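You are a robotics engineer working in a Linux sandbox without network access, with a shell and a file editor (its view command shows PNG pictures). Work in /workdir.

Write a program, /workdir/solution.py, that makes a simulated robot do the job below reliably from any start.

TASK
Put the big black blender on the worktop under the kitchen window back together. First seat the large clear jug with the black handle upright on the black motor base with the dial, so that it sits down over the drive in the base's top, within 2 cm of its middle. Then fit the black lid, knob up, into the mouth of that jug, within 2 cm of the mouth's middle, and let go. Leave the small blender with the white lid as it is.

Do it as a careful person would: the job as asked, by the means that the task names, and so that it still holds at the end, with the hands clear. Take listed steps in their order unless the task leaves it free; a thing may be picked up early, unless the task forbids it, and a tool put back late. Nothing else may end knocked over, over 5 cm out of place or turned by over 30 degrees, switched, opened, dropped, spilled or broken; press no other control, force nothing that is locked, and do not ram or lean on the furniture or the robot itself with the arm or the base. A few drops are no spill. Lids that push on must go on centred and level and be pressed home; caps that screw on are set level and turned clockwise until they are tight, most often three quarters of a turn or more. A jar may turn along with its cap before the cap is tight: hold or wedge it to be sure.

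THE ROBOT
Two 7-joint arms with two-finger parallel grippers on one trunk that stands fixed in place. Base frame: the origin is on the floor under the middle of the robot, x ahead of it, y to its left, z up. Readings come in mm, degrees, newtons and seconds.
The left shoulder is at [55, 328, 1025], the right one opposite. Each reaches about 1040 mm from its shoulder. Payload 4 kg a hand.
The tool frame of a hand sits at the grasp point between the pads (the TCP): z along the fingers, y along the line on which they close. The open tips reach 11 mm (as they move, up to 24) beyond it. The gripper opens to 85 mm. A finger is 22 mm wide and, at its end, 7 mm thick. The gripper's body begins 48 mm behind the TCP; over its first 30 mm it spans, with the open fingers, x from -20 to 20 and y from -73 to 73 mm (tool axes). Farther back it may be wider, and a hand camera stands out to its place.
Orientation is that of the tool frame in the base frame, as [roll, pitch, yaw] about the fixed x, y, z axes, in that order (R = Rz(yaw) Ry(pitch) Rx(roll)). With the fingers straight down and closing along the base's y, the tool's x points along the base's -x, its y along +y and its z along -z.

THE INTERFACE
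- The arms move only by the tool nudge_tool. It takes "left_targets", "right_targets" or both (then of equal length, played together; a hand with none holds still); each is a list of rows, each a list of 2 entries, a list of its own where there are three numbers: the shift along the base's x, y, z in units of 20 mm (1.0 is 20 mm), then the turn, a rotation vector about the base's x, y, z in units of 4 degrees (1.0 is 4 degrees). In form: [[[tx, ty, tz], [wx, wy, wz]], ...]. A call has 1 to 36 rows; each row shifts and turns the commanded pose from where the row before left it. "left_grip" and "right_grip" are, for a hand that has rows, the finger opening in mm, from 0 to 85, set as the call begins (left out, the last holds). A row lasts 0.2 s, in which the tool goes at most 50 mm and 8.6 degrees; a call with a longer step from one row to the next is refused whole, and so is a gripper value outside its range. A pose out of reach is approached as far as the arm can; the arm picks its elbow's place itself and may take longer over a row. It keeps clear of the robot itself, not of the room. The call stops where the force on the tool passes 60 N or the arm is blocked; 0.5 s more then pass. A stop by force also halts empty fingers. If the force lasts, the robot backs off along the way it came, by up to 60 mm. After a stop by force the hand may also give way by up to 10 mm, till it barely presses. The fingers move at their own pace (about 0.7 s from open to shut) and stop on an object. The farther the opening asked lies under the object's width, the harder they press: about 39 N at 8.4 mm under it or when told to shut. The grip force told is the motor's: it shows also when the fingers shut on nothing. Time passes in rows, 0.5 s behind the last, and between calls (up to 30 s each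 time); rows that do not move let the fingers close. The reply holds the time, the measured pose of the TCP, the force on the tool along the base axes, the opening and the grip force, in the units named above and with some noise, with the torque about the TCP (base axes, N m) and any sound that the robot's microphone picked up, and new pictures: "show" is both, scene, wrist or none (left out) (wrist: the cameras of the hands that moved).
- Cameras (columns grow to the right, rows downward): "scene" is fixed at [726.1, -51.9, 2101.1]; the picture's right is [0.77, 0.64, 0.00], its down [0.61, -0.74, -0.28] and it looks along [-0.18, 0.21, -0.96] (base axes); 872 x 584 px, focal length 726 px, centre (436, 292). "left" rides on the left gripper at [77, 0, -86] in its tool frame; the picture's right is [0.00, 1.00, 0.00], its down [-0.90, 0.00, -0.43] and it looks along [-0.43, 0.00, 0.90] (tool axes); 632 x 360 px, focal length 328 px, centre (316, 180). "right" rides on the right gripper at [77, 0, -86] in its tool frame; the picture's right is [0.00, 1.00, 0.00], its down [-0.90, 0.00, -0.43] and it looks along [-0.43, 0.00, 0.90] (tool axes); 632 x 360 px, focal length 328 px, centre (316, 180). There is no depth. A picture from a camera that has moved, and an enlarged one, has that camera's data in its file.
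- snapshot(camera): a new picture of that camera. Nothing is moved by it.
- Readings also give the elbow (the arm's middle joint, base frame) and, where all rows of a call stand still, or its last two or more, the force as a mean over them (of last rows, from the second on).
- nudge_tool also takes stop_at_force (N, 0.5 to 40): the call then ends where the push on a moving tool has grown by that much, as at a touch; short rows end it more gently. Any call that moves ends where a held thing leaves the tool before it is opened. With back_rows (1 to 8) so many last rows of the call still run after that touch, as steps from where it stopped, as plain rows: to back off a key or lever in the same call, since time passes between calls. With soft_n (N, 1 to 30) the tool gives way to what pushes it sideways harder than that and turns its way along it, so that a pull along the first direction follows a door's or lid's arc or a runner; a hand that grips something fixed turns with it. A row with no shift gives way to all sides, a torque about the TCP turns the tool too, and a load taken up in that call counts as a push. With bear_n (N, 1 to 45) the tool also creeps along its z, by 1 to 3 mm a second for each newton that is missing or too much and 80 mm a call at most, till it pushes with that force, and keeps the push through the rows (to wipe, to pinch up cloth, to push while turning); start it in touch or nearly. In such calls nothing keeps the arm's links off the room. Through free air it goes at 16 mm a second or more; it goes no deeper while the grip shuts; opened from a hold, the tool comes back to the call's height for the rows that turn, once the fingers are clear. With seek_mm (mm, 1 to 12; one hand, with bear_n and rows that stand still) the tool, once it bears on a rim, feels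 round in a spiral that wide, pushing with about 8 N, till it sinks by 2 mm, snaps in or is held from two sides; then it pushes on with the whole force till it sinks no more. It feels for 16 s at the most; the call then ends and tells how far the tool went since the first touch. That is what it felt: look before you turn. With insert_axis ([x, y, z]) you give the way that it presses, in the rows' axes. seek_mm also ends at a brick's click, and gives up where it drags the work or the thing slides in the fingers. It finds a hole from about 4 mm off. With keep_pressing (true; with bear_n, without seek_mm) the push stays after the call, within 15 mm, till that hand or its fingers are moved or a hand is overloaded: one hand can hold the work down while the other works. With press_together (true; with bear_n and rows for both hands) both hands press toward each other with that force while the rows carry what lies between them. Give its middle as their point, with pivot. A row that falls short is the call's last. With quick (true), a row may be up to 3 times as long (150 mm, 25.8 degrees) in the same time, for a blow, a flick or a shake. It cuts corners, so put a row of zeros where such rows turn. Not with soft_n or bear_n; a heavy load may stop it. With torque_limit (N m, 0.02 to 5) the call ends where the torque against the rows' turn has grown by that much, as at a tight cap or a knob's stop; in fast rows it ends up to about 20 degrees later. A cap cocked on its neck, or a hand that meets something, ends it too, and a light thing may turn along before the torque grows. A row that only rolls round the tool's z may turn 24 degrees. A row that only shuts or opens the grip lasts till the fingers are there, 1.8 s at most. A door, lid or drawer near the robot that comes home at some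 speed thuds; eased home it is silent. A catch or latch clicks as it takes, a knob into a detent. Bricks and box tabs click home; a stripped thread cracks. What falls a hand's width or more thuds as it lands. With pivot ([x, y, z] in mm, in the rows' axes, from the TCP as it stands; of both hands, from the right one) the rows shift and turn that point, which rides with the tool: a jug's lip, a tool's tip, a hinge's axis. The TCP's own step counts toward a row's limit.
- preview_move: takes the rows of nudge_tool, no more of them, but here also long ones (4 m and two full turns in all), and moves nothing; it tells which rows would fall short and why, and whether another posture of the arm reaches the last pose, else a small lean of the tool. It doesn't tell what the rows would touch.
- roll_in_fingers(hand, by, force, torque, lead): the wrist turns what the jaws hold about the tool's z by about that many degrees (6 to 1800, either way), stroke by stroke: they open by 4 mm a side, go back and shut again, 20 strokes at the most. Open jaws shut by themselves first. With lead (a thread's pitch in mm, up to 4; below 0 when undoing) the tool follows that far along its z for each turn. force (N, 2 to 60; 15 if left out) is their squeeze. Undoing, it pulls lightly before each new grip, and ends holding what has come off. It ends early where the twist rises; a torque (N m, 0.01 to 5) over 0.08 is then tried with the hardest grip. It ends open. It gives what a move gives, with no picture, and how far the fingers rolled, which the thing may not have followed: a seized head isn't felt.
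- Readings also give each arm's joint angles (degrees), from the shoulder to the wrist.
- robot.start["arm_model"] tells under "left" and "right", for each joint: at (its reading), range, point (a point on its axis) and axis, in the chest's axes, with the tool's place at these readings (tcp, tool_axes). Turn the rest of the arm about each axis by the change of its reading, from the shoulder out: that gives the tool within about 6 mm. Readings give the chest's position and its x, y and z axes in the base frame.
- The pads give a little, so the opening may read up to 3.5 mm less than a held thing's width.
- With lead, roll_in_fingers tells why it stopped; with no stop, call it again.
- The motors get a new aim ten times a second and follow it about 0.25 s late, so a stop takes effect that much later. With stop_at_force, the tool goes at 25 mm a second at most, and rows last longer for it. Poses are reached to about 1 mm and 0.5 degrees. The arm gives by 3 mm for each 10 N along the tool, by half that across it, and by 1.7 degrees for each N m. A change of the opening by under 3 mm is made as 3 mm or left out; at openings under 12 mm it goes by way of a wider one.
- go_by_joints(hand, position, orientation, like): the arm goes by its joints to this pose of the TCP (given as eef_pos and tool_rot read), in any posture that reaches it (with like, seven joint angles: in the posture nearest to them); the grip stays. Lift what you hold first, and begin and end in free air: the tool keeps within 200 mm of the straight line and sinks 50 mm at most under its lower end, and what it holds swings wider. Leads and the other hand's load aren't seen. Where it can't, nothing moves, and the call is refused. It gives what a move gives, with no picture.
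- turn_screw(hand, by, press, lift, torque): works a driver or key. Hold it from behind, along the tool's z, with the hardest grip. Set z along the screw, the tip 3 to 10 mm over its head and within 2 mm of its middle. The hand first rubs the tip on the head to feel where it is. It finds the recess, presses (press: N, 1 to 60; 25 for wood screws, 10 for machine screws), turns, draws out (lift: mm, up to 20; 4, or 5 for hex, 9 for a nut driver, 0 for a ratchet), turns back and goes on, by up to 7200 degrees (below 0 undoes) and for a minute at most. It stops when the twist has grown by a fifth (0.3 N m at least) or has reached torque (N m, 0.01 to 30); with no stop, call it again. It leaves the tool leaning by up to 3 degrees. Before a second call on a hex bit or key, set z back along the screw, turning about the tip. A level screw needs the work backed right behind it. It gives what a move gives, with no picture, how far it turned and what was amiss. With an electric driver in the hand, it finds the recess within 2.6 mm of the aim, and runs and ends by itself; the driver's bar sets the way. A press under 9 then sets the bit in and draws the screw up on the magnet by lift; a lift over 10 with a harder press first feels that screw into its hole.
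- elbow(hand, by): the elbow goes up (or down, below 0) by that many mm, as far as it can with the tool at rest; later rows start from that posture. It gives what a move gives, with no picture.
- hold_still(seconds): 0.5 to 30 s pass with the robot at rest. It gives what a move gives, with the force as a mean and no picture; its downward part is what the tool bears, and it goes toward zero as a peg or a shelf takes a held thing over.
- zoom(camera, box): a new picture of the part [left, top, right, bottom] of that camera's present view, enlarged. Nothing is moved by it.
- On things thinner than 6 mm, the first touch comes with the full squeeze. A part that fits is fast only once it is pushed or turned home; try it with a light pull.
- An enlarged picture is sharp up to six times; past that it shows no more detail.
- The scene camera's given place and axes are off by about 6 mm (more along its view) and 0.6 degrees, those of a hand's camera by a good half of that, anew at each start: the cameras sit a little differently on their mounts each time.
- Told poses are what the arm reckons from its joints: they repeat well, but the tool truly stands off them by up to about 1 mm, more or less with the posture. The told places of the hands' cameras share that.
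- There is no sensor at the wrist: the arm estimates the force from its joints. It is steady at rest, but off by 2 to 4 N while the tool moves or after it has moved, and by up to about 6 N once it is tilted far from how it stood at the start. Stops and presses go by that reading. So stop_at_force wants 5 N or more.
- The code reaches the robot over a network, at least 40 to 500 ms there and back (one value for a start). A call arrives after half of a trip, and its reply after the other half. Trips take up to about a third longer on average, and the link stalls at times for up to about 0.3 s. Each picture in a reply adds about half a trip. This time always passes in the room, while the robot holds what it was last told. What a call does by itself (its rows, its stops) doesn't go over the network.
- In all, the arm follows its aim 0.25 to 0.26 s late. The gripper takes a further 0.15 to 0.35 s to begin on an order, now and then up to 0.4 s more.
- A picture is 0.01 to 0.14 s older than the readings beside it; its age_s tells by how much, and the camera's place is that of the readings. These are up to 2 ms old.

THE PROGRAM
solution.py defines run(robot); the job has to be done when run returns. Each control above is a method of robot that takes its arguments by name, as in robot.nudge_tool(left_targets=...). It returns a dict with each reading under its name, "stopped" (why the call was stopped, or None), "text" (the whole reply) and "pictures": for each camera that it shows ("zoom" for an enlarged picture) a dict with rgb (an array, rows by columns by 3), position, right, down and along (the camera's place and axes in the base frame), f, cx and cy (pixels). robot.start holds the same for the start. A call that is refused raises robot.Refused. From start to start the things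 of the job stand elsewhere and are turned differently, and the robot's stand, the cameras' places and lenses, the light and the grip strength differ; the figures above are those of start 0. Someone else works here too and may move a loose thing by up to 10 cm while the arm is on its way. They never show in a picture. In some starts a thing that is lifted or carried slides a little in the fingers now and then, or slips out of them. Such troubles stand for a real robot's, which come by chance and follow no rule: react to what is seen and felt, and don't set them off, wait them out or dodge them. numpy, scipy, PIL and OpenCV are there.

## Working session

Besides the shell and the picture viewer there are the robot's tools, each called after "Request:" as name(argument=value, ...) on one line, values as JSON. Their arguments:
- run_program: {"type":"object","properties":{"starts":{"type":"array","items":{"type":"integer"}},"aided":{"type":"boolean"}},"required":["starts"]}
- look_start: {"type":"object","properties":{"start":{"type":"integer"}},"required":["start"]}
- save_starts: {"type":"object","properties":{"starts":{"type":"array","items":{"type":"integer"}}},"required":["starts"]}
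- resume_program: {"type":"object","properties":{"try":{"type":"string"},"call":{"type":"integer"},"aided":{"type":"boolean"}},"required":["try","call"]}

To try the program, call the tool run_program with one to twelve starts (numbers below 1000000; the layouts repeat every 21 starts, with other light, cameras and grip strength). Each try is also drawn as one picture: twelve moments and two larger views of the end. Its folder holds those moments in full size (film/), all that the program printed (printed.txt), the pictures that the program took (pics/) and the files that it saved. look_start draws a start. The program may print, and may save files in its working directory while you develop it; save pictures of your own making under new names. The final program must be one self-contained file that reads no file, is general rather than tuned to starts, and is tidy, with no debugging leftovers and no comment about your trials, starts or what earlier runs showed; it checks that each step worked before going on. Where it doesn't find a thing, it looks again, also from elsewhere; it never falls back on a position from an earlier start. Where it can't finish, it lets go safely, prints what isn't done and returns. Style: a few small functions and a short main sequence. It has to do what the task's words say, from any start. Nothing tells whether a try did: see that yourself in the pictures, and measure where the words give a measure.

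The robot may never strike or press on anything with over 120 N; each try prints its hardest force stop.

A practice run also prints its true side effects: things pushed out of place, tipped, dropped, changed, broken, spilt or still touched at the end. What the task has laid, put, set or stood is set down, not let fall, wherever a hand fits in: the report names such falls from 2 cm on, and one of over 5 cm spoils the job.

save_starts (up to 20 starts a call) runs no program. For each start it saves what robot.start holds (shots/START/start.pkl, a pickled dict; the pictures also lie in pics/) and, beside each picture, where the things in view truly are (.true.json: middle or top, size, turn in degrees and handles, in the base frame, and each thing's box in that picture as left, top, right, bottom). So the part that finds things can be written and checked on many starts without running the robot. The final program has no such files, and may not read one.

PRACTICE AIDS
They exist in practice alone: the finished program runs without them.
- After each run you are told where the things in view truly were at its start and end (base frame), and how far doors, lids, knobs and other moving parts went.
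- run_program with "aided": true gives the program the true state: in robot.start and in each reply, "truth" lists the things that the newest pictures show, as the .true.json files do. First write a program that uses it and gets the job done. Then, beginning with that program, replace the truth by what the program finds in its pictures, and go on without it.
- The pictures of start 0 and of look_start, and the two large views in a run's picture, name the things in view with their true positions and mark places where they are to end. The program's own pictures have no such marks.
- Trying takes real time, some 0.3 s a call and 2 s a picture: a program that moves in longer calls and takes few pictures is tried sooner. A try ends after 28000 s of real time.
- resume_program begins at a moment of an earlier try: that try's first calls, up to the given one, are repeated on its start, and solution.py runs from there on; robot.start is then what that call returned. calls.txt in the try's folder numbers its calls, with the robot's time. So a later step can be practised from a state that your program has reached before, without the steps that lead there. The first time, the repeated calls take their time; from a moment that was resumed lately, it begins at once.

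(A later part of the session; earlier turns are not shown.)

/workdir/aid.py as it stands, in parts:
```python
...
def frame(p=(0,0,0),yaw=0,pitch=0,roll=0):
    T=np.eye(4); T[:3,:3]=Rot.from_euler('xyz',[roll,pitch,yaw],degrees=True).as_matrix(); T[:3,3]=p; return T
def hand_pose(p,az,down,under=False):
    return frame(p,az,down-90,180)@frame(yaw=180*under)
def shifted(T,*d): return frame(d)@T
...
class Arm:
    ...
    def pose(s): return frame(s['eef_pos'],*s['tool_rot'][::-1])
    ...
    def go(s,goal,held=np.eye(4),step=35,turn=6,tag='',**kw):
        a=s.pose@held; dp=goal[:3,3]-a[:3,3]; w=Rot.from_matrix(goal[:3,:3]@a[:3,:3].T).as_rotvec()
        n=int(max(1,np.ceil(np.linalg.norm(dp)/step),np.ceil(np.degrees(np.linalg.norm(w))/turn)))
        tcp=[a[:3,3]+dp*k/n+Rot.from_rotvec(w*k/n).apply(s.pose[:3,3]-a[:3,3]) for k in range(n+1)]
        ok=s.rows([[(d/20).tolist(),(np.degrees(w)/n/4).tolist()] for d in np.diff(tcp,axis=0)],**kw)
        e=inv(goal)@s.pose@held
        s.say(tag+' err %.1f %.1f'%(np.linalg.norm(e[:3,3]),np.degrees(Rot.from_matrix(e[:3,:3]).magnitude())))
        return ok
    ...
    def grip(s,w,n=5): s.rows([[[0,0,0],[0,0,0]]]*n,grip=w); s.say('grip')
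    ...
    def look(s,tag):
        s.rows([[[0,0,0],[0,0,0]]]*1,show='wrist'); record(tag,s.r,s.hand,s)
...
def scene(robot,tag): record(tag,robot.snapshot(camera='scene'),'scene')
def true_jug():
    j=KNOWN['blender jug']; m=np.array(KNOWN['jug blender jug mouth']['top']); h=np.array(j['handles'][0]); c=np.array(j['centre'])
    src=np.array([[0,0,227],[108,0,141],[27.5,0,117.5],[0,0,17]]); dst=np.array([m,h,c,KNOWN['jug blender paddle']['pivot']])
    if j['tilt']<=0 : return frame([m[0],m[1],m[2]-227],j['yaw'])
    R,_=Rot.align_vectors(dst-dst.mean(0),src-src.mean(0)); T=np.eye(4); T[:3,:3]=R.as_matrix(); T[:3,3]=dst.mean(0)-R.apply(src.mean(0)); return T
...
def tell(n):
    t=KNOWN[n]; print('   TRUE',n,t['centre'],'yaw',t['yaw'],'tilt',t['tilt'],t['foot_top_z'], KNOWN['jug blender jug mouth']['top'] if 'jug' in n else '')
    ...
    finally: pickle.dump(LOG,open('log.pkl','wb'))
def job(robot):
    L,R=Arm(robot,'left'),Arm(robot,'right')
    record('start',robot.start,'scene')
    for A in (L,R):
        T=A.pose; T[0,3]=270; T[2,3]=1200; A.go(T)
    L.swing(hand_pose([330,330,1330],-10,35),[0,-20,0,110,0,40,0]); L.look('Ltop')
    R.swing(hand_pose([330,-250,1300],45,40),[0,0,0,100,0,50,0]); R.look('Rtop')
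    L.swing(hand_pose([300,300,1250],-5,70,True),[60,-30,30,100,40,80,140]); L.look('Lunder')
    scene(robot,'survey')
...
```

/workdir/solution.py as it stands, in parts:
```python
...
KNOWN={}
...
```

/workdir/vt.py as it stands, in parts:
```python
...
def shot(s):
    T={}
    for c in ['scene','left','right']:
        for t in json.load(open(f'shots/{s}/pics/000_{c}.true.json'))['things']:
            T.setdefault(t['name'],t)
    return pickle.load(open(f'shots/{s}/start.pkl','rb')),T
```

View /workdir/v/a.png

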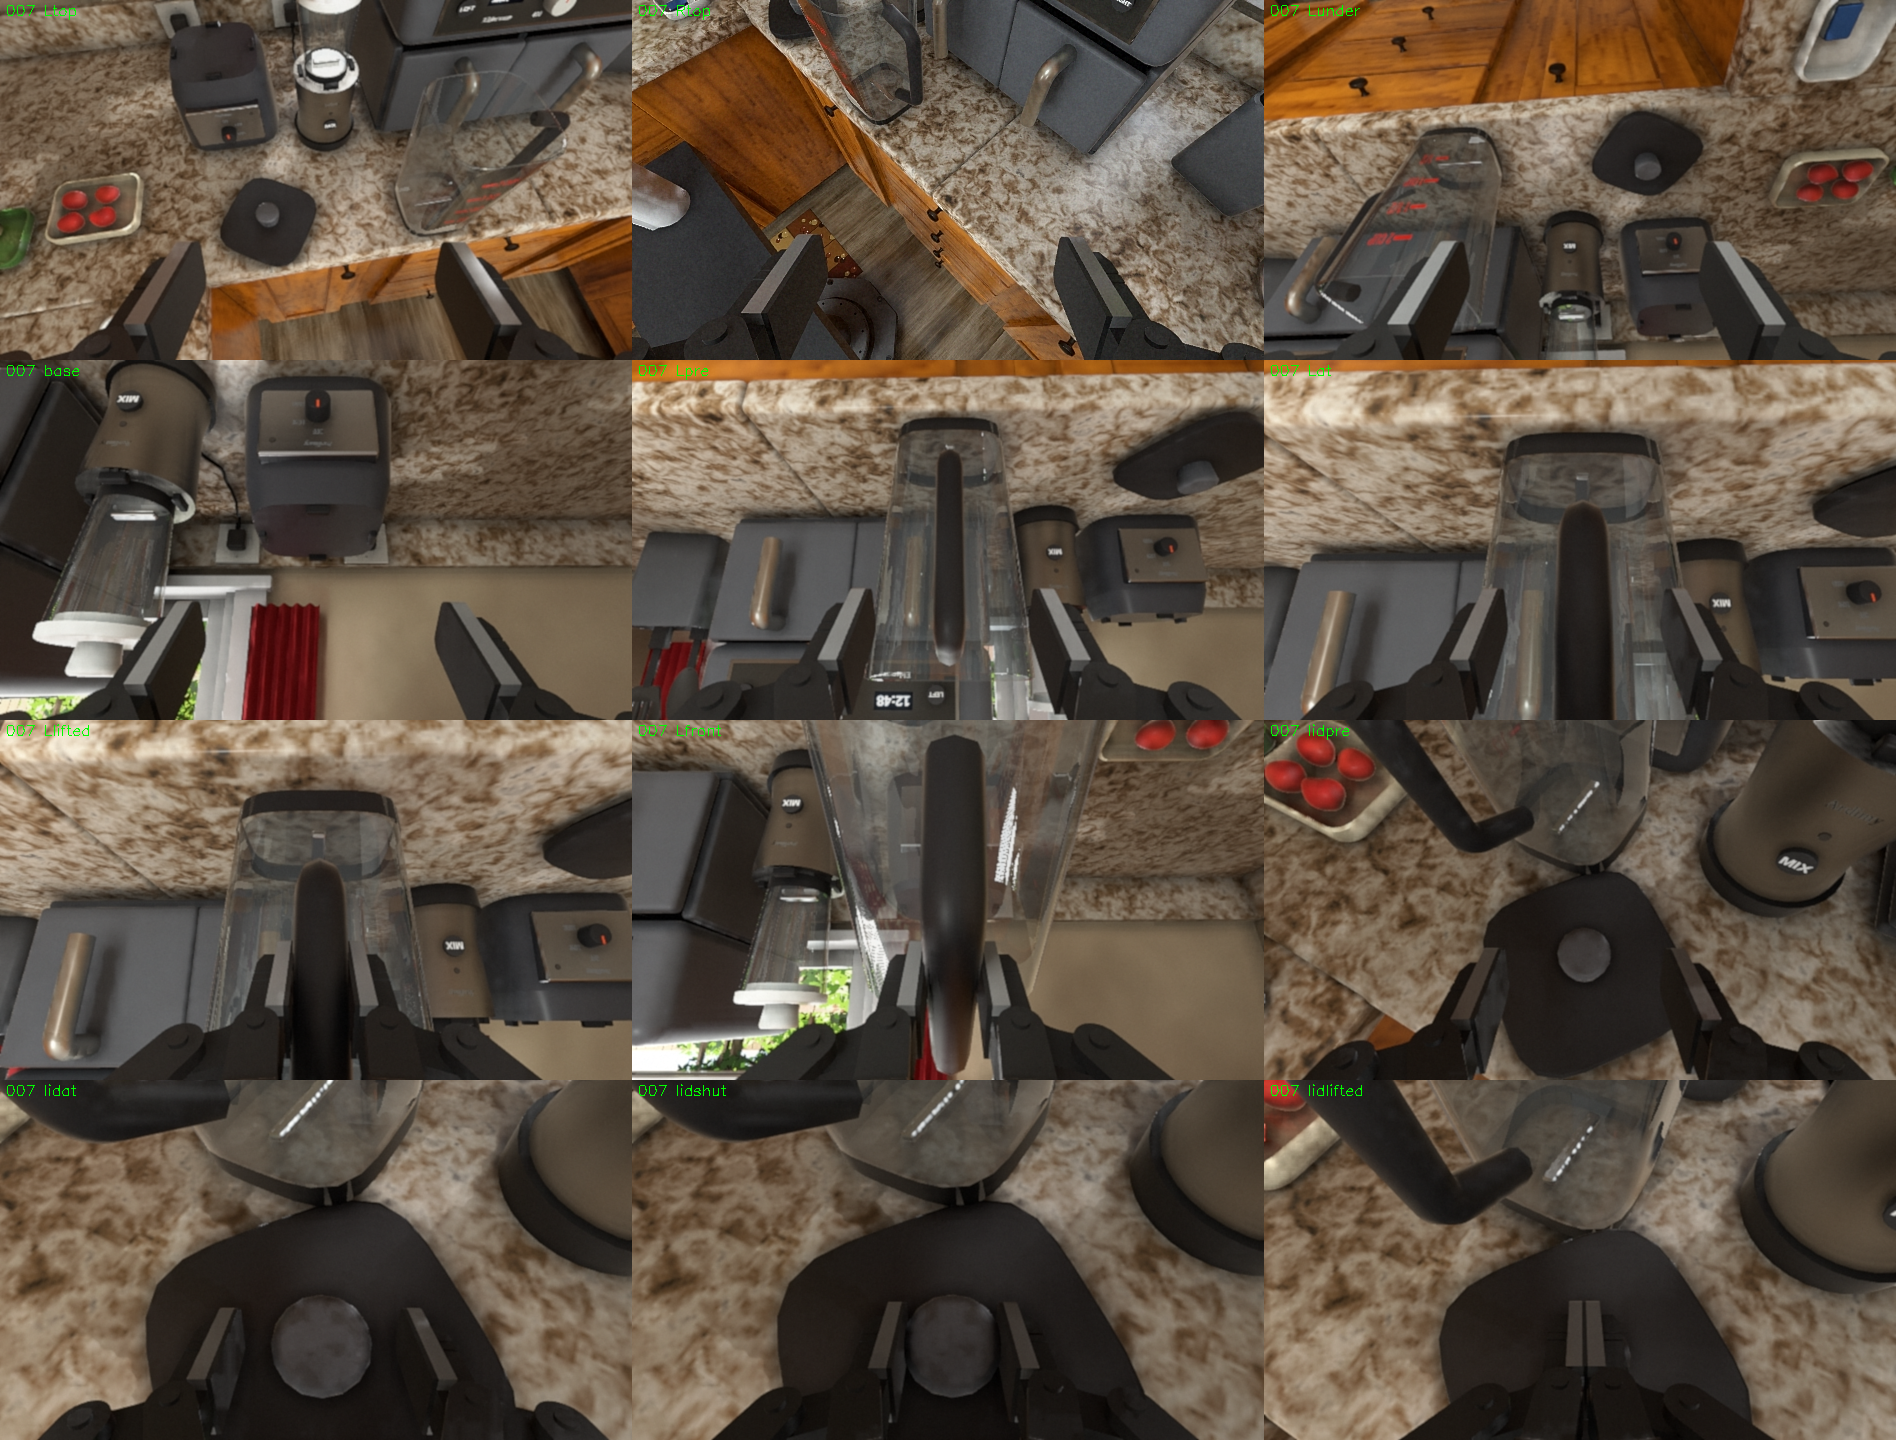

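```bash
cd /workdir; grep -n "" runs/007_start0/calls.txt | sed -n 25,40p; python3 - <<'E'
s=open('aid.py').read()
open('aidlib.py','w').write(s[:s.index('def job(robot)')])
E
cat > ex5.py <<'E'
def tilt(robot,tag):
    scene(robot,tag); tell('blender jug')
def job(robot):
    L=Arm(robot,'left'); scene(robot,'s')
    for name,r,h,phi,down in [('f60',108,125,60,45),('f45',108,125,45,50),('steep',110,185,0,58),('top',92,211,0,12),('plain',108,125,0,45)]:
        print('=====',name)
        jug=true_jug()
        G=hand_pose([r,0,h],180+phi,down,True)
        L.go(shifted(jug@G@frame([0,0,-130]),-40,0,40),grip=48)
        L.go(jug@G@frame([0,0,-100]),tag='pre'); L.look(name+'pre')
        L.go(jug@G,step=10,tag='at'); L.look(name+'at'); tell('blender jug')
        L.grip(0); P=L.pose
        L.go(shifted(P,0,0,40),step=10); L.look(name+'lift'); tell('blender jug')
        for k in range(2):
            L.go(shifted(P,0,100,40),step=20); L.go(shifted(P,0,0,60),step=20); L.go(shifted(P,0,0,40),step=20); tilt(robot,name)
        L.go(shifted(P,0,0,1),step=8); L.grip(48); L.go(L.pose@frame([0,0,-100]),step=20); tilt(robot,name)
E
cat aidlib.py ex5.py > solution.py
```

```text
25:25 57.8 s nudge_tool
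26:26 61.4 s nudge_tool
27:27 63.5 s nudge_tool
28:28 64.3 s nudge_tool
29:29 66.4 s nudge_tool
30:30 69.0 s nudge_tool
31:31 69.8 s nudge_tool
32:32 71.9 s nudge_tool
33:33 72.7 s nudge_tool
34:34 75.2 s nudge_tool
35:35 76.0 s nudge_tool
36:36 77.2 s nudge_tool
37:37 78.0 s nudge_tool
38:38 80.3 s nudge_tool
39:39 84.2 s nudge_tool
40:40 85.4 s nudge_tool
```

```bash
cd /workdir && ls && cat aidlib.py && cat ex5.py && ls runs runs/007_start0
```

```text
aid.py
aidlib.py
cat.py
ex1.py
ex2.py
ex3.py
ex4.py
ex5.py
k2.py
kin.py
lib.py
lv.py
mont.py
pics
runs
shots
solution.py
start0
tab.py
v
vt.py
import numpy as np, pickle
from scipy.spatial.transform import Rotation as Rot
np.set_printoptions(precision=1,suppress=True,linewidth=200)
inv=np.linalg.inv
def frame(p=(0,0,0),yaw=0,pitch=0,roll=0):
    T=np.eye(4); T[:3,:3]=Rot.from_euler('xyz',[roll,pitch,yaw],degrees=True).as_matrix(); T[:3,3]=p; return T
def hand_pose(p,az,down,under=False):
    return frame(p,az,down-90,180)@frame(yaw=180*under)
def shifted(T,*d): return frame(d)@T
def yaw_of(T): return np.degrees(np.arctan2(T[1,0],T[0,0]))
LOG=[]
class Arm:
    def __init__(s,robot,hand): s.robot,s.hand,s.r=robot,hand,robot.start
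    def __getitem__(s,k): return s.r[f'{s.hand}_{k}']
    @property
    def pose(s): return frame(s['eef_pos'],*s['tool_rot'][::-1])
    def rows(s,rows,grip=None,**kw):
        if grip is not None: kw[s.hand+'_grip']=grip
        for i in range(0,len(rows),36):
            s.r=s.robot.nudge_tool(**{s.hand+'_targets':rows[i:i+36]},**kw)
            if s.r['stopped']: print('STOP',s.r['stopped']); return False
        for l in s.r['text'].split('\n'):
            if 'reach' in l or 'sound' in l or 'heard' in l: print('!!',l)
        return True
    def go(s,goal,held=np.eye(4),step=35,turn=6,tag='',**kw):
        a=s.pose@held; dp=goal[:3,3]-a[:3,3]; w=Rot.from_matrix(goal[:3,:3]@a[:3,:3].T).as_rotvec()
        n=int(max(1,np.ceil(np.linalg.norm(dp)/step),np.ceil(np.degrees(np.linalg.norm(w))/turn)))
        tcp=[a[:3,3]+dp*k/n+Rot.from_rotvec(w*k/n).apply(s.pose[:3,3]-a[:3,3]) for k in range(n+1)]
        ok=s.rows([[(d/20).tolist(),(np.degrees(w)/n/4).tolist()] for d in np.diff(tcp,axis=0)],**kw)
        e=inv(goal)@s.pose@held
        s.say(tag+' err %.1f %.1f'%(np.linalg.norm(e[:3,3]),np.degrees(Rot.from_matrix(e[:3,:3]).magnitude())))
        return ok
    def say(s,tag): print('%5.1f'%s.r['clock'],s.hand[0],tag,np.round(s['eef_pos']),'q',np.round(s['joint angles']).astype(int),'el',np.round(s['elbow']).astype(int),'F',s['force'],'w',s['grip_width'])
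    def grip(s,w,n=5): s.rows([[[0,0,0],[0,0,0]]]*n,grip=w); s.say('grip')
    def swing(s,T,like):
        s.r=s.robot.go_by_joints(hand=s.hand,position=T[:3,3].tolist(),orientation=Rot.from_matrix(T[:3,:3]).as_euler('xyz',degrees=True).tolist(),like=like); s.say('swing')
    def look(s,tag):
        s.rows([[[0,0,0],[0,0,0]]]*1,show='wrist'); record(tag,s.r,s.hand,s)
def record(tag,r,cam,arm=None):
    import cv2
    c=dict(r['pictures'][cam]); c['png']=cv2.imencode('.png',c.pop('rgb'))[1]
    for t in r['truth']: KNOWN[t['name']]=t
    LOG.append(dict(tag=tag,cam=cam,view=c,truth={t['name']:t for t in r['truth']},known=dict(KNOWN),tool=arm.pose if arm else None,width=arm['grip_width'] if arm else None))
KNOWN={}
def scene(robot,tag): record(tag,robot.snapshot(camera='scene'),'scene')
def true_jug():
    j=KNOWN['blender jug']; m=np.array(KNOWN['jug blender jug mouth']['top']); h=np.array(j['handles'][0]); c=np.array(j['centre'])
    src=np.array([[0,0,227],[108,0,141],[27.5,0,117.5],[0,0,17]]); dst=np.array([m,h,c,KNOWN['jug blender paddle']['pivot']])
    if j['tilt']<=0 : return frame([m[0],m[1],m[2]-227],j['yaw'])
    R,_=Rot.align_vectors(dst-dst.mean(0),src-src.mean(0)); T=np.eye(4); T[:3,:3]=R.as_matrix(); T[:3,3]=dst.mean(0)-R.apply(src.mean(0)); return T
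def true_lid():
    l=KNOWN['blender lid']; return frame(np.array(l['centre'])-[0,0,21],l['yaw'])
def tell(n):
    t=KNOWN[n]; print('   TRUE',n,t['centre'],'yaw',t['yaw'],'tilt',t['tilt'],t['foot_top_z'], KNOWN['jug blender jug mouth']['top'] if 'jug' in n else '')
def reach(T): return np.linalg.norm(T[:3,3]-310*T[:3,2]-[60,330,1025])
def plan_lid(lid,seat):
    best=[]
    for down in (25,30,35,40):
        for az in range(32,66,4):
            for k in range(4):
                pick=(az+yaw_of(lid)-yaw_of(seat)+90*k+180)%360-180
                G=lambda p,a: frame(p,a)@hand_pose([-8,0,42+(down-25)*.25],0,down)
                a,b=G(lid[:3,3],pick),G(seat[:3,3]+[0,0,240],az)
                wrist=a[:3,3]-310*a[:3,2]
                m=min(722-reach(b),(reach(a)-255)/2,seat[0,3]-230-wrist[0],95-abs(pick),40)
                best.append((m-abs(pick-az)/20-abs(az-42)/5,down,az,pick,a,b))
    return max(best,key=lambda b:b[0])
def run(robot):
    try: job(robot)
    finally: pickle.dump(LOG,open('log.pkl','wb'))
def tilt(robot,tag):
    scene(robot,tag); tell('blender jug')
def job(robot):
    L=Arm(robot,'left'); scene(robot,'s')
    for name,r,h,phi,down in [('f60',108,125,60,45),('f45',108,125,45,50),('steep',110,185,0,58),('top',92,211,0,12),('plain',108,125,0,45)]:
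        print('=====',name)
        jug=true_jug()
        G=hand_pose([r,0,h],180+phi,down,True)
        L.go(shifted(jug@G@frame([0,0,-130]),-40,0,40),grip=48)
        L.go(jug@G@frame([0,0,-100]),tag='pre'); L.look(name+'pre')
        L.go(jug@G,step=10,tag='at'); L.look(name+'at'); tell('blender jug')
        L.grip(0); P=L.pose
        L.go(shifted(P,0,0,40),step=10); L.look(name+'lift'); tell('blender jug')
        for k in range(2):
            L.go(shifted(P,0,100,40),step=20); L.go(shifted(P,0,0,60),step=20); L.go(shifted(P,0,0,40),step=20); tilt(robot,name)
        L.go(shifted(P,0,0,1),step=8); L.grip(48); L.go(L.pose@frame([0,0,-100]),step=20); tilt(robot,name)
runs:
003_start0
004_start21
005_start0
006_start0
007_start0

runs/007_start0:
calls.txt
film
film.png
log.pkl
pics
printed.txt
solution.py
```

```bash
cd /workdir && sed -n '/^def plan_lid/,$p' aid.py; cat runs/007_start0/calls.txt | head -60; cat lv.py vt.py cat.py
```

```text
def plan_lid(lid,seat):
    best=[]
    for down in (25,30,35,40):
        for az in range(32,66,4):
            for k in range(4):
                pick=(az+yaw_of(lid)-yaw_of(seat)+90*k+180)%360-180
                G=lambda p,a: frame(p,a)@hand_pose([-8,0,42+(down-25)*.25],0,down)
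                a,b=G(lid[:3,3],pick),G(seat[:3,3]+[0,0,240],az)
                wrist=a[:3,3]-310*a[:3,2]
                m=min(722-reach(b),(reach(a)-255)/2,seat[0,3]-230-wrist[0],95-abs(pick),40)
                best.append((m-abs(pick-az)/20-abs(az-42)/5,down,az,pick,a,b))
    return max(best,key=lambda b:b[0])
def run(robot):
    try: job(robot)
    finally: pickle.dump(LOG,open('log.pkl','wb'))
def job(robot):
    L,R=Arm(robot,'left'),Arm(robot,'right')
    record('start',robot.start,'scene')
    for A in (L,R):
        T=A.pose; T[0,3]=270; T[2,3]=1200; A.go(T)
    L.swing(hand_pose([330,330,1330],-10,35),[0,-20,0,110,0,40,0]); L.look('Ltop')
    R.swing(hand_pose([330,-250,1300],45,40),[0,0,0,100,0,50,0]); R.look('Rtop')
    L.swing(hand_pose([300,300,1250],-5,70,True),[60,-30,30,100,40,80,140]); L.look('Lunder')
    scene(robot,'survey')
    base=frame(KNOWN['jug blender base']['top']); lane=base[0,3]-265
    # right arm turns the jug
    GR=hand_pose([108,0,170],180,45); GL=hand_pose([108,0,125],180,45,True)
    def take(A,G,tag):
        for k in range(3):
            jug=true_jug(); tell('blender jug')
            A.go(jug@G@frame([0,0,-130]),grip=60,tag='pre'); A.look(tag+'pre')
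            if np.linalg.norm(true_jug()[:3,3]-jug[:3,3])>4: print('MOVED'); continue
            A.go(jug@G,step=20,tag='at'); A.look(tag+'at')
            if np.linalg.norm(true_jug()[:3,3]-jug[:3,3])>4: print('MOVED LATE'); A.go(A.pose@frame([0,0,-130])); continue
            A.grip(0); A.look(tag+'shut'); held=inv(A.pose)@true_jug()
            A.go(shifted(A.pose,0,0,20),step=7,tag='lift'); A.look(tag+'lifted'); tell('blender jug')
            if A['grip_width']>10: return held
            print('LOST'); A.grip(60); A.go(A.pose@frame([0,0,-130])); scene(robot,'lost')
    held=take(R,GR,'R')
    jug=R.pose@held
    R.go(frame([lane,jug[1,3],945],yaw_of(jug)),held,step=15)
    y=min(100,true_lid()[1,3]-200)
    R.go(frame([lane,y,945],180),held,step=15,turn=4); R.look('Rturned'); tell('blender jug')
    held=inv(R.pose)@true_jug()
    R.go(frame([lane,y,930],180),held,step=10)
    R.go(shifted(R.pose,0,0,-15),step=3,stop_at_force=5)
    R.grip(60); R.go(R.pose@frame([0,0,-90]),step=20); R.look('Rafter'); tell('blender jug')
    R.go(hand_pose([330,-250,1300],45,40))
    # left arm seats it
    L.go(hand_pose([base[0,3]-230,base[1,3],1230],0,50,True),tag='baseview'); L.look('base')
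    L.go(shifted(L.pose,lane-200-L.pose[0,3],0,0))
    held=take(L,GL,'L')
    L.go(frame([lane,y,1096],180),held,step=20,tag='up')
    L.go(frame([lane,base[1,3],1096],180),held,step=20,tag='lane')
    L.go(frame([lane+60,base[1,3],1096],180),held,step=20,tag='front'); L.look('Lfront'); tell('blender jug')
    held=inv(L.pose)@true_jug()
    L.go(frame(base[:3,3]+[-100,0,15],180),held,step=15); L.look('Lhalf')
    L.go(frame(base[:3,3]+[0,0,15],180),held,step=15,tag='hover'); L.look('Lhover'); tell('blender jug')
    held=inv(L.pose)@true_jug()
    L.go(frame(base[:3,3]+[0,0,12],180),held,step=5)
    L.go(shifted(L.pose,0,0,-22),step=3,stop_at_force=6,tag='down'); L.look('Lseated'); tell('blender jug')
    L.grip(60); L.go(L.pose@frame([0,0,-25]),step=10); L.look('Lfree'); L.go(shifted(L.pose,-110,0,20),step=20); L.look('Lback'); tell('blender jug')
    seat=true_jug()
    # lid
    L.go(shifted(L.pose,lane-130-L.pose[0,3],0,20))
    L.swing(hand_pose([lane-40,base[1,3]-60,1300],20,30),[0,-20,0,110,0,30,0]); L.look('Ltop2')
    for k in range(3):
        lid=true_lid(); m,down,az,pick,a,b=plan_lid(lid,seat); print('plan',m,down,az,pick,reach(a),reach(b)); tell('blender lid')
        L.go(shifted(a,0,0,250),tag='over',grip=60)
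        L.go(shifted(a@frame([0,0,-50]),0,0,70),tag='pre'); L.look('lidpre')
        if np.linalg.norm(true_lid()[:3,3]-lid[:3,3])>4: print('MOVED'); continue
        L.go(shifted(a,0,0,30),step=20)
        L.go(a,step=8,tag='at'); L.look('lidat')
        if np.linalg.norm(true_lid()[:3,3]-lid[:3,3])>4: print('MOVED LATE'); continue
        L.grip(0); L.look('lidshut'); held=inv(L.pose)@true_lid()
        L.go(shifted(L.pose,0,0,30),step=10); L.look('lidlifted'); tell('blender lid')
        if L['grip_width']>10: break
        print('LOST'); scene(robot,'lost')
    goal=b@held; goal=frame(seat[:3,3]+[0,0,227],yaw_of(goal))
    L.go(shifted(L.pose,0,0,200),step=25,tag='up')
    L.go(shifted(goal,-250,-40,20),held,step=25,tag='high'); L.look('lidhigh'); tell('blender lid')
    L.go(shifted(goal,-130,-35,20),held,step=20); L.look('lidfront')
    L.go(shifted(goal,0,-32,20),held,step=20,tag='above'); L.look('lidabove'); tell('blender lid')
    lean=lambda *d: frame(goal[:3,3]+d,roll=-3)@frame(yaw=yaw_of(goal))
    L.go(lean(0,-32,8),held,step=4,turn=1); L.look('lidlow'); tell('blender lid')
    L.go(lean(0,0,7),held,step=4,turn=1); L.look('lidmid'); tell('blender lid'); tell('blender jug')
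    L.go(shifted(goal,0,0,3),held,step=2,turn=1)
    L.go(shifted(L.pose,0,0,-12),step=2,stop_at_force=7,tag='press'); L.look('lidseated'); tell('blender lid')
    L.grip(48); L.go(L.pose@frame([0,0,-60]),step=15); L.look('lidfree'); L.go(shifted(L.pose,-120,-60,0)); L.look('lidback'); tell('blender lid'); tell('blender jug')
    scene(robot,'end')
1 1.4 s nudge_tool
2 2.8 s nudge_tool
3 11.7 s go_by_joints
4 12.5 s nudge_tool
5 21.2 s go_by_joints
6 22.0 s nudge_tool
7 29.3 s go_by_joints
8 30.1 s nudge_tool
9 30.2 s snapshot
10 33.0 s nudge_tool
11 33.9 s nudge_tool
12 35.9 s nudge_tool
13 36.7 s nudge_tool
14 39.1 s nudge_tool
15 39.9 s nudge_tool
16 41.3 s nudge_tool
17 42.1 s nudge_tool
18 43.0 s nudge_tool
19 49.3 s nudge_tool
20 50.1 s nudge_tool
21 51.8 s nudge_tool
22 53.2 s nudge_tool
23 55.4 s nudge_tool
24 57.0 s nudge_tool
25 57.8 s nudge_tool
26 61.4 s nudge_tool
27 63.5 s nudge_tool
28 64.3 s nudge_tool
29 66.4 s nudge_tool
30 69.0 s nudge_tool
31 69.8 s nudge_tool
32 71.9 s nudge_tool
33 72.7 s nudge_tool
34 75.2 s nudge_tool
35 76.0 s nudge_tool
36 77.2 s nudge_tool
37 78.0 s nudge_tool
38 80.3 s nudge_tool
39 84.2 s nudge_tool
40 85.4 s nudge_tool
41 86.2 s nudge_tool
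42 91.1 s nudge_tool
43 91.9 s nudge_tool
44 94.0 s nudge_tool
45 94.8 s nudge_tool
46 103.7 s nudge_tool
47 105.9 s nudge_tool
48 106.7 s nudge_tool
49 107.9 s nudge_tool
50 109.1 s nudge_tool
51 109.9 s nudge_tool
52 111.7 s nudge_tool
53 112.6 s nudge_tool
54 114.5 s nudge_tool
55 130.0 s go_by_joints
56 130.8 s nudge_tool
57 132.1 s nudge_tool
58 133.8 s nudge_tool
59 134.5 s nudge_tool
60 136.2 s nudge_tool
import sys,pickle,cv2,numpy as np
def loadlog(d):
    import glob
    f=glob.glob(f'runs/{d}*/log.pkl')[0]
    L=pickle.load(open(f,'rb'))
    for e in L:
        e['view']['rgb']=cv2.imdecode(e['view'].pop('png'),1)
    return L
def sheet(ims,out,cols=3,size=(632,360)):
    o=[]
    for name,i in ims:
        c=np.zeros((size[1],size[0],3),np.uint8); s=min(size[1]/i.shape[0],size[0]/i.shape[1]); i=cv2.resize(i,None,fx=s,fy=s,interpolation=cv2.INTER_AREA if s<1 else cv2.INTER_CUBIC)[:size[1],:size[0]]
        c[:i.shape[0],:i.shape[1]]=i[:,:,::-1]; cv2.putText(c,name,(5,15),0,0.5,(0,255,0),1); o.append(c)
    while len(o)%cols:o.append(o[0]*0)
    cv2.imwrite(out,np.vstack([np.hstack(o[i:i+cols]) for i in range(0,len(o),cols)]))
if __name__=='__main__':
    tags=sys.argv[2].split(',')
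    ims=[]
    for d in sys.argv[1].split(','):
        ims+=[(d+' '+e['tag'],e['view']['rgb']) for e in loadlog(d) if e['tag'] in tags or tags==['all']]
    sheet(ims[:int(sys.argv[3]) if len(sys.argv)>3 else 15],'v/a.png')
import json,cv2,numpy as np
from lib import project
def load(path):
    c=json.load(open(path+'.json')); c={k:(np.array(v) if isinstance(v,list) else v) for k,v in c.items()}
    c['rgb']=cv2.imread(path+'.png')[:,:,::-1].copy(); return c
def rect(c,O,U,V,half=(100,100),res=0.25,grid=10,gamma=0.6):
    a=np.arange(-half[0],half[0],res); b=np.arange(-half[1],half[1],res)
    A,B=np.meshgrid(a,b); P=np.array(O,float)+A[...,None]*np.array(U)+B[...,None]*np.array(V)
    uv=project(c,P).astype(np.float32)-0.5
    im=cv2.remap(c['rgb'],uv[...,0],uv[...,1],cv2.INTER_CUBIC)[:,:,::-1]
    im=(255*(im/255.)**gamma).astype(np.uint8).copy()
    if grid:
        for x in range(-int(half[0]//grid)*grid,int(half[0]),grid):
            for y in range(-int(half[1]//grid)*grid,int(half[1]),grid):
                cv2.circle(im,(int((x+half[0])/res),int((y+half[1])/res)),2 if (x%50==0 and y%50==0) else 1,(0,0,255) if (x%50==0 or y%50==0) else (0,255,0),-1)
    return im
def ray(c,u,v):
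    d=c['along']+c['right']*(u-c['cx'])/c['f']+c['down']*(v-c['cy'])/c['f']; return d/np.linalg.norm(d)
def onz(c,u,v,z):
    d=ray(c,u,v); return c['position']+d*(z-c['position'][2])/d[2]
def tri(obs):
    A=np.zeros((3,3));b=np.zeros(3)
    for c,u,v in obs:
        d=ray(c,u,v);M=np.eye(3)-np.outer(d,d);A+=M;b+=M@c['position']
    P=np.linalg.solve(A,b)
    return P,[np.round(project(c,P)-[u,v],1).tolist() for c,u,v in obs]
import pickle
def shot(s):
    T={}
    for c in ['scene','left','right']:
        for t in json.load(open(f'shots/{s}/pics/000_{c}.true.json'))['things']:
            T.setdefault(t['name'],t)
    return pickle.load(open(f'shots/{s}/start.pkl','rb')),T
import sys,cv2,numpy as np
out=sys.argv[1]; cols=int(sys.argv[2]); ims=[cv2.imread(f) for f in sys.argv[3:]]
H=max(i.shape[0] for i in ims); W=max(i.shape[1] for i in ims)
o=[]
for i,f in zip(ims,sys.argv[3:]):
    c=np.zeros((H,W,3),np.uint8); c[:i.shape[0],:i.shape[1]]=i; cv2.putText(c,f.split('/')[-1],(5,15),0,0.5,(0,255,0),1); o.append(c)
while len(o)%cols:o.append(o[0]*0)
cv2.imwrite(out,np.vstack([np.hstack(o[i:i+cols]) for i in range(0,len(o),cols)]))
```

Request:
resume_program(try="007_start0", call=29, aided=true)

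```text
start 0: the program crashed; ended at 67 s after 1 calls; force stops 0; side effects: none; picture: runs/008_start0/film.png
truly, at the start (base frame, mm): blender jug middle [513.0, 74.0, 1043.0], turned -90.0 degrees; jug blender base top [780.0, 425.0, 1080.0], turned -90.0 degrees; blender lid middle [529.0, 376.0, 946.0], turned -122.0 degrees; jug blender jug mouth top [513.0, 101.0, 1152.0], turned -90.0 degrees; dishwasher tablet middle [351.0, 572.0, 937.0], turned 1.0 degrees; dishwasher tablet dish middle [368.0, 586.0, 935.0], turned 0.0 degrees; jug blender paddle middle [513.0, 101.0, 943.0], turned to 0.0 degrees (shut 0.0, open 360.0); air fryer right start button middle [664.0, -170.0, 1189.0], slid to -0.0 (shut 0.0, open 2.0); blender cup middle [710.0, 250.0, 1138.0], turned -90.0 degrees; jug blender speed dial middle [678.0, 425.0, 985.0], turned to 0.0 degrees (shut 0.0, open 120.0); cup lid middle [710.0, 250.0, 1213.0], turned -90.0 degrees; personal blender middle [710.0, 250.0, 1004.0], turned -90.0 degrees; air fryer left start button middle [664.0, 80.0, 1189.0], slid to -0.0 (shut 0.0, open 2.0); air fryer heat dial middle [657.0, -45.0, 1189.0], turned to 0.0 degrees (shut 0.0, open 210.0); strawberry middle [576.0, 644.0, 944.0], turned -88.0 degrees; strawberry middle [617.0, 643.0, 944.0], turned -93.0 degrees
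truly, at the end (base frame, mm): blender jug middle [487.0, 100.0, 1043.0], turned 179.0 degrees; jug blender base top [780.0, 425.0, 1080.0], turned -90.0 degrees; blender lid middle [529.0, 376.0, 946.0], turned -122.0 degrees; jug blender jug mouth top [515.0, 100.0, 1152.0], turned 179.0 degrees; dishwasher tablet middle [351.0, 572.0, 937.0], turned 1.0 degrees; dishwasher tablet dish middle [368.0, 586.0, 935.0], turned 0.0 degrees; air fryer right start button middle [664.0, -170.0, 1189.0], slid to -0.0 (shut 0.0, open 2.0); air fryer heat dial middle [657.0, -45.0, 1189.0], turned to 0.0 degrees (shut 0.0, open 210.0); cup lid middle [710.0, 250.0, 1213.0], turned -90.0 degrees; jug blender speed dial middle [678.0, 425.0, 985.0], turned to 0.0 degrees (shut 0.0, open 120.0); strawberry middle [576.0, 644.0, 944.0], turned -88.0 degrees; blender cup middle [710.0, 250.0, 1138.0], turned -90.0 degrees
truly, parts that move: jug blender paddle turns from 0 (shut) to 360 (open) degrees: 0 at the start, -0.3 to 0 on the way, -0.3 at the end; air fryer right start button slides from 0 (shut) to 2 (open) mm: -0 at the start, -0 to -0 on the way, -0 at the end; jug blender speed dial turns from 0 (shut) to 120 (open) degrees: 0 at the start, 0 to 0 on the way, 0 at the end; air fryer left start button slides from 0 (shut) to 2 (open) mm: -0 at the start, -0 to -0 on the way, -0 at the end; air fryer heat dial turns from 0 (shut) to 210 (open) degrees: 0 at the start, 0 to 0 on the way, 0 at the end; air fryer right basket slides from 0 (shut) to 200 (open) mm: 0 at the start, 0 to 0 on the way, 0 at the end; air fryer left basket slides from 0 (shut) to 200 (open) mm: 0 at the start, 0 to 0 on the way, 0 at the end; kitchen top drawer slides from 0 (shut) to 390 (open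) mm: 0 at the start, 0 to 0 on the way, 0 at the end
===== f60
Traceback (most recent call last):
  File "solution.py", line 69, in run
    try: job(robot)
         ~~~^^^^^^^
  File "solution.py", line 77, in job
    jug=true_jug()
  File "solution.py", line 48, in true_jug
    src=np.array([[0,0,227],[108,0,141],[27.5,0,117.5],[0,0,17]]); dst=np.array([m,h,c,KNOWN['jug blender paddle']['pivot']])
                                                                                       ~~~~~^^^^^^^^^^^^^^^^^^^^^^
KeyError: 'jug blender paddle'
```

View /workdir/start0/pics/000_scene.png

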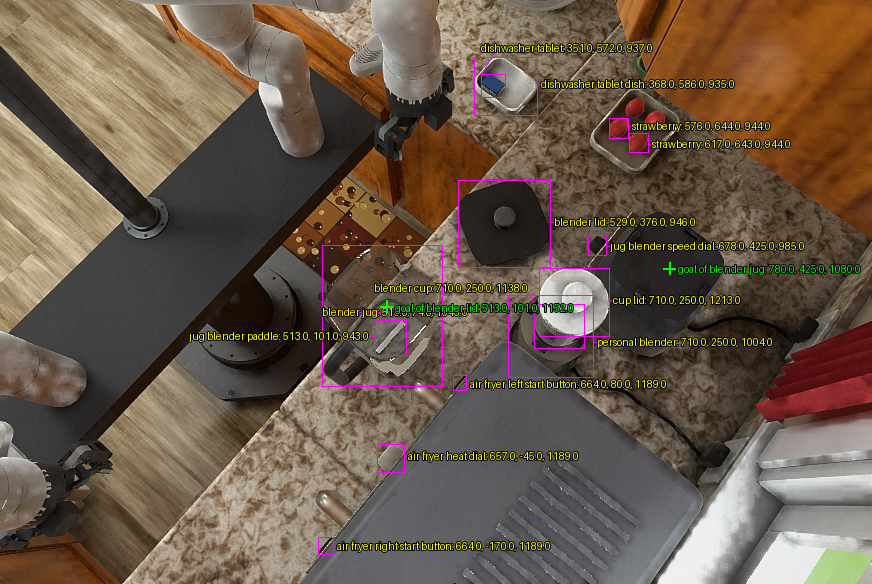

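```bash
cd /workdir && python3 - <<'E'
s=open('aidlib.py').read()
s=s.replace("src=np.array([[0,0,227],[108,0,141],[27.5,0,117.5],[0,0,17]]); dst=np.array([m,h,c,KNOWN['jug blender paddle']['pivot']])","src=np.array([[0,0,227],[108,0,141],[27.5,0,117.5]]); dst=np.array([m,h,c])")
open('aidlib.py','w').write(s)
E
cat aidlib.py ex5.py > solution.py; python3 -c "
from vt import *
s,T=shot(0)
for k in ['blender jug','jug blender jug mouth','blender lid','jug blender base']: print(T[k])
"
```

```text
{'name': 'blender jug', 'centre': [513.0, 74.0, 1043.0], 'size': [191.0, 136.0, 235.0], 'yaw': -90.0, 'tilt': 0, 'foot_top_z': [925.0, 1160.0], 'handles': [[513.0, -7.0, 1066.0]], 'box': [322, 245, 442, 386]}
{'name': 'jug blender jug mouth', 'top': [513.0, 101.0, 1152.0], 'size': [12.0, 12.0], 'yaw': -90.0}
{'name': 'blender lid', 'centre': [529.0, 376.0, 946.0], 'size': [140.0, 140.0, 42.0], 'yaw': -122.0, 'tilt': 0, 'foot_top_z': [925.0, 967.0], 'handles': [[529.0, 376.0, 957.0]], 'box': [458, 180, 550, 267]}
{'name': 'jug blender base', 'top': [780.0, 425.0, 1080.0], 'size': [118.0, 118.0], 'yaw': -90.0}
```

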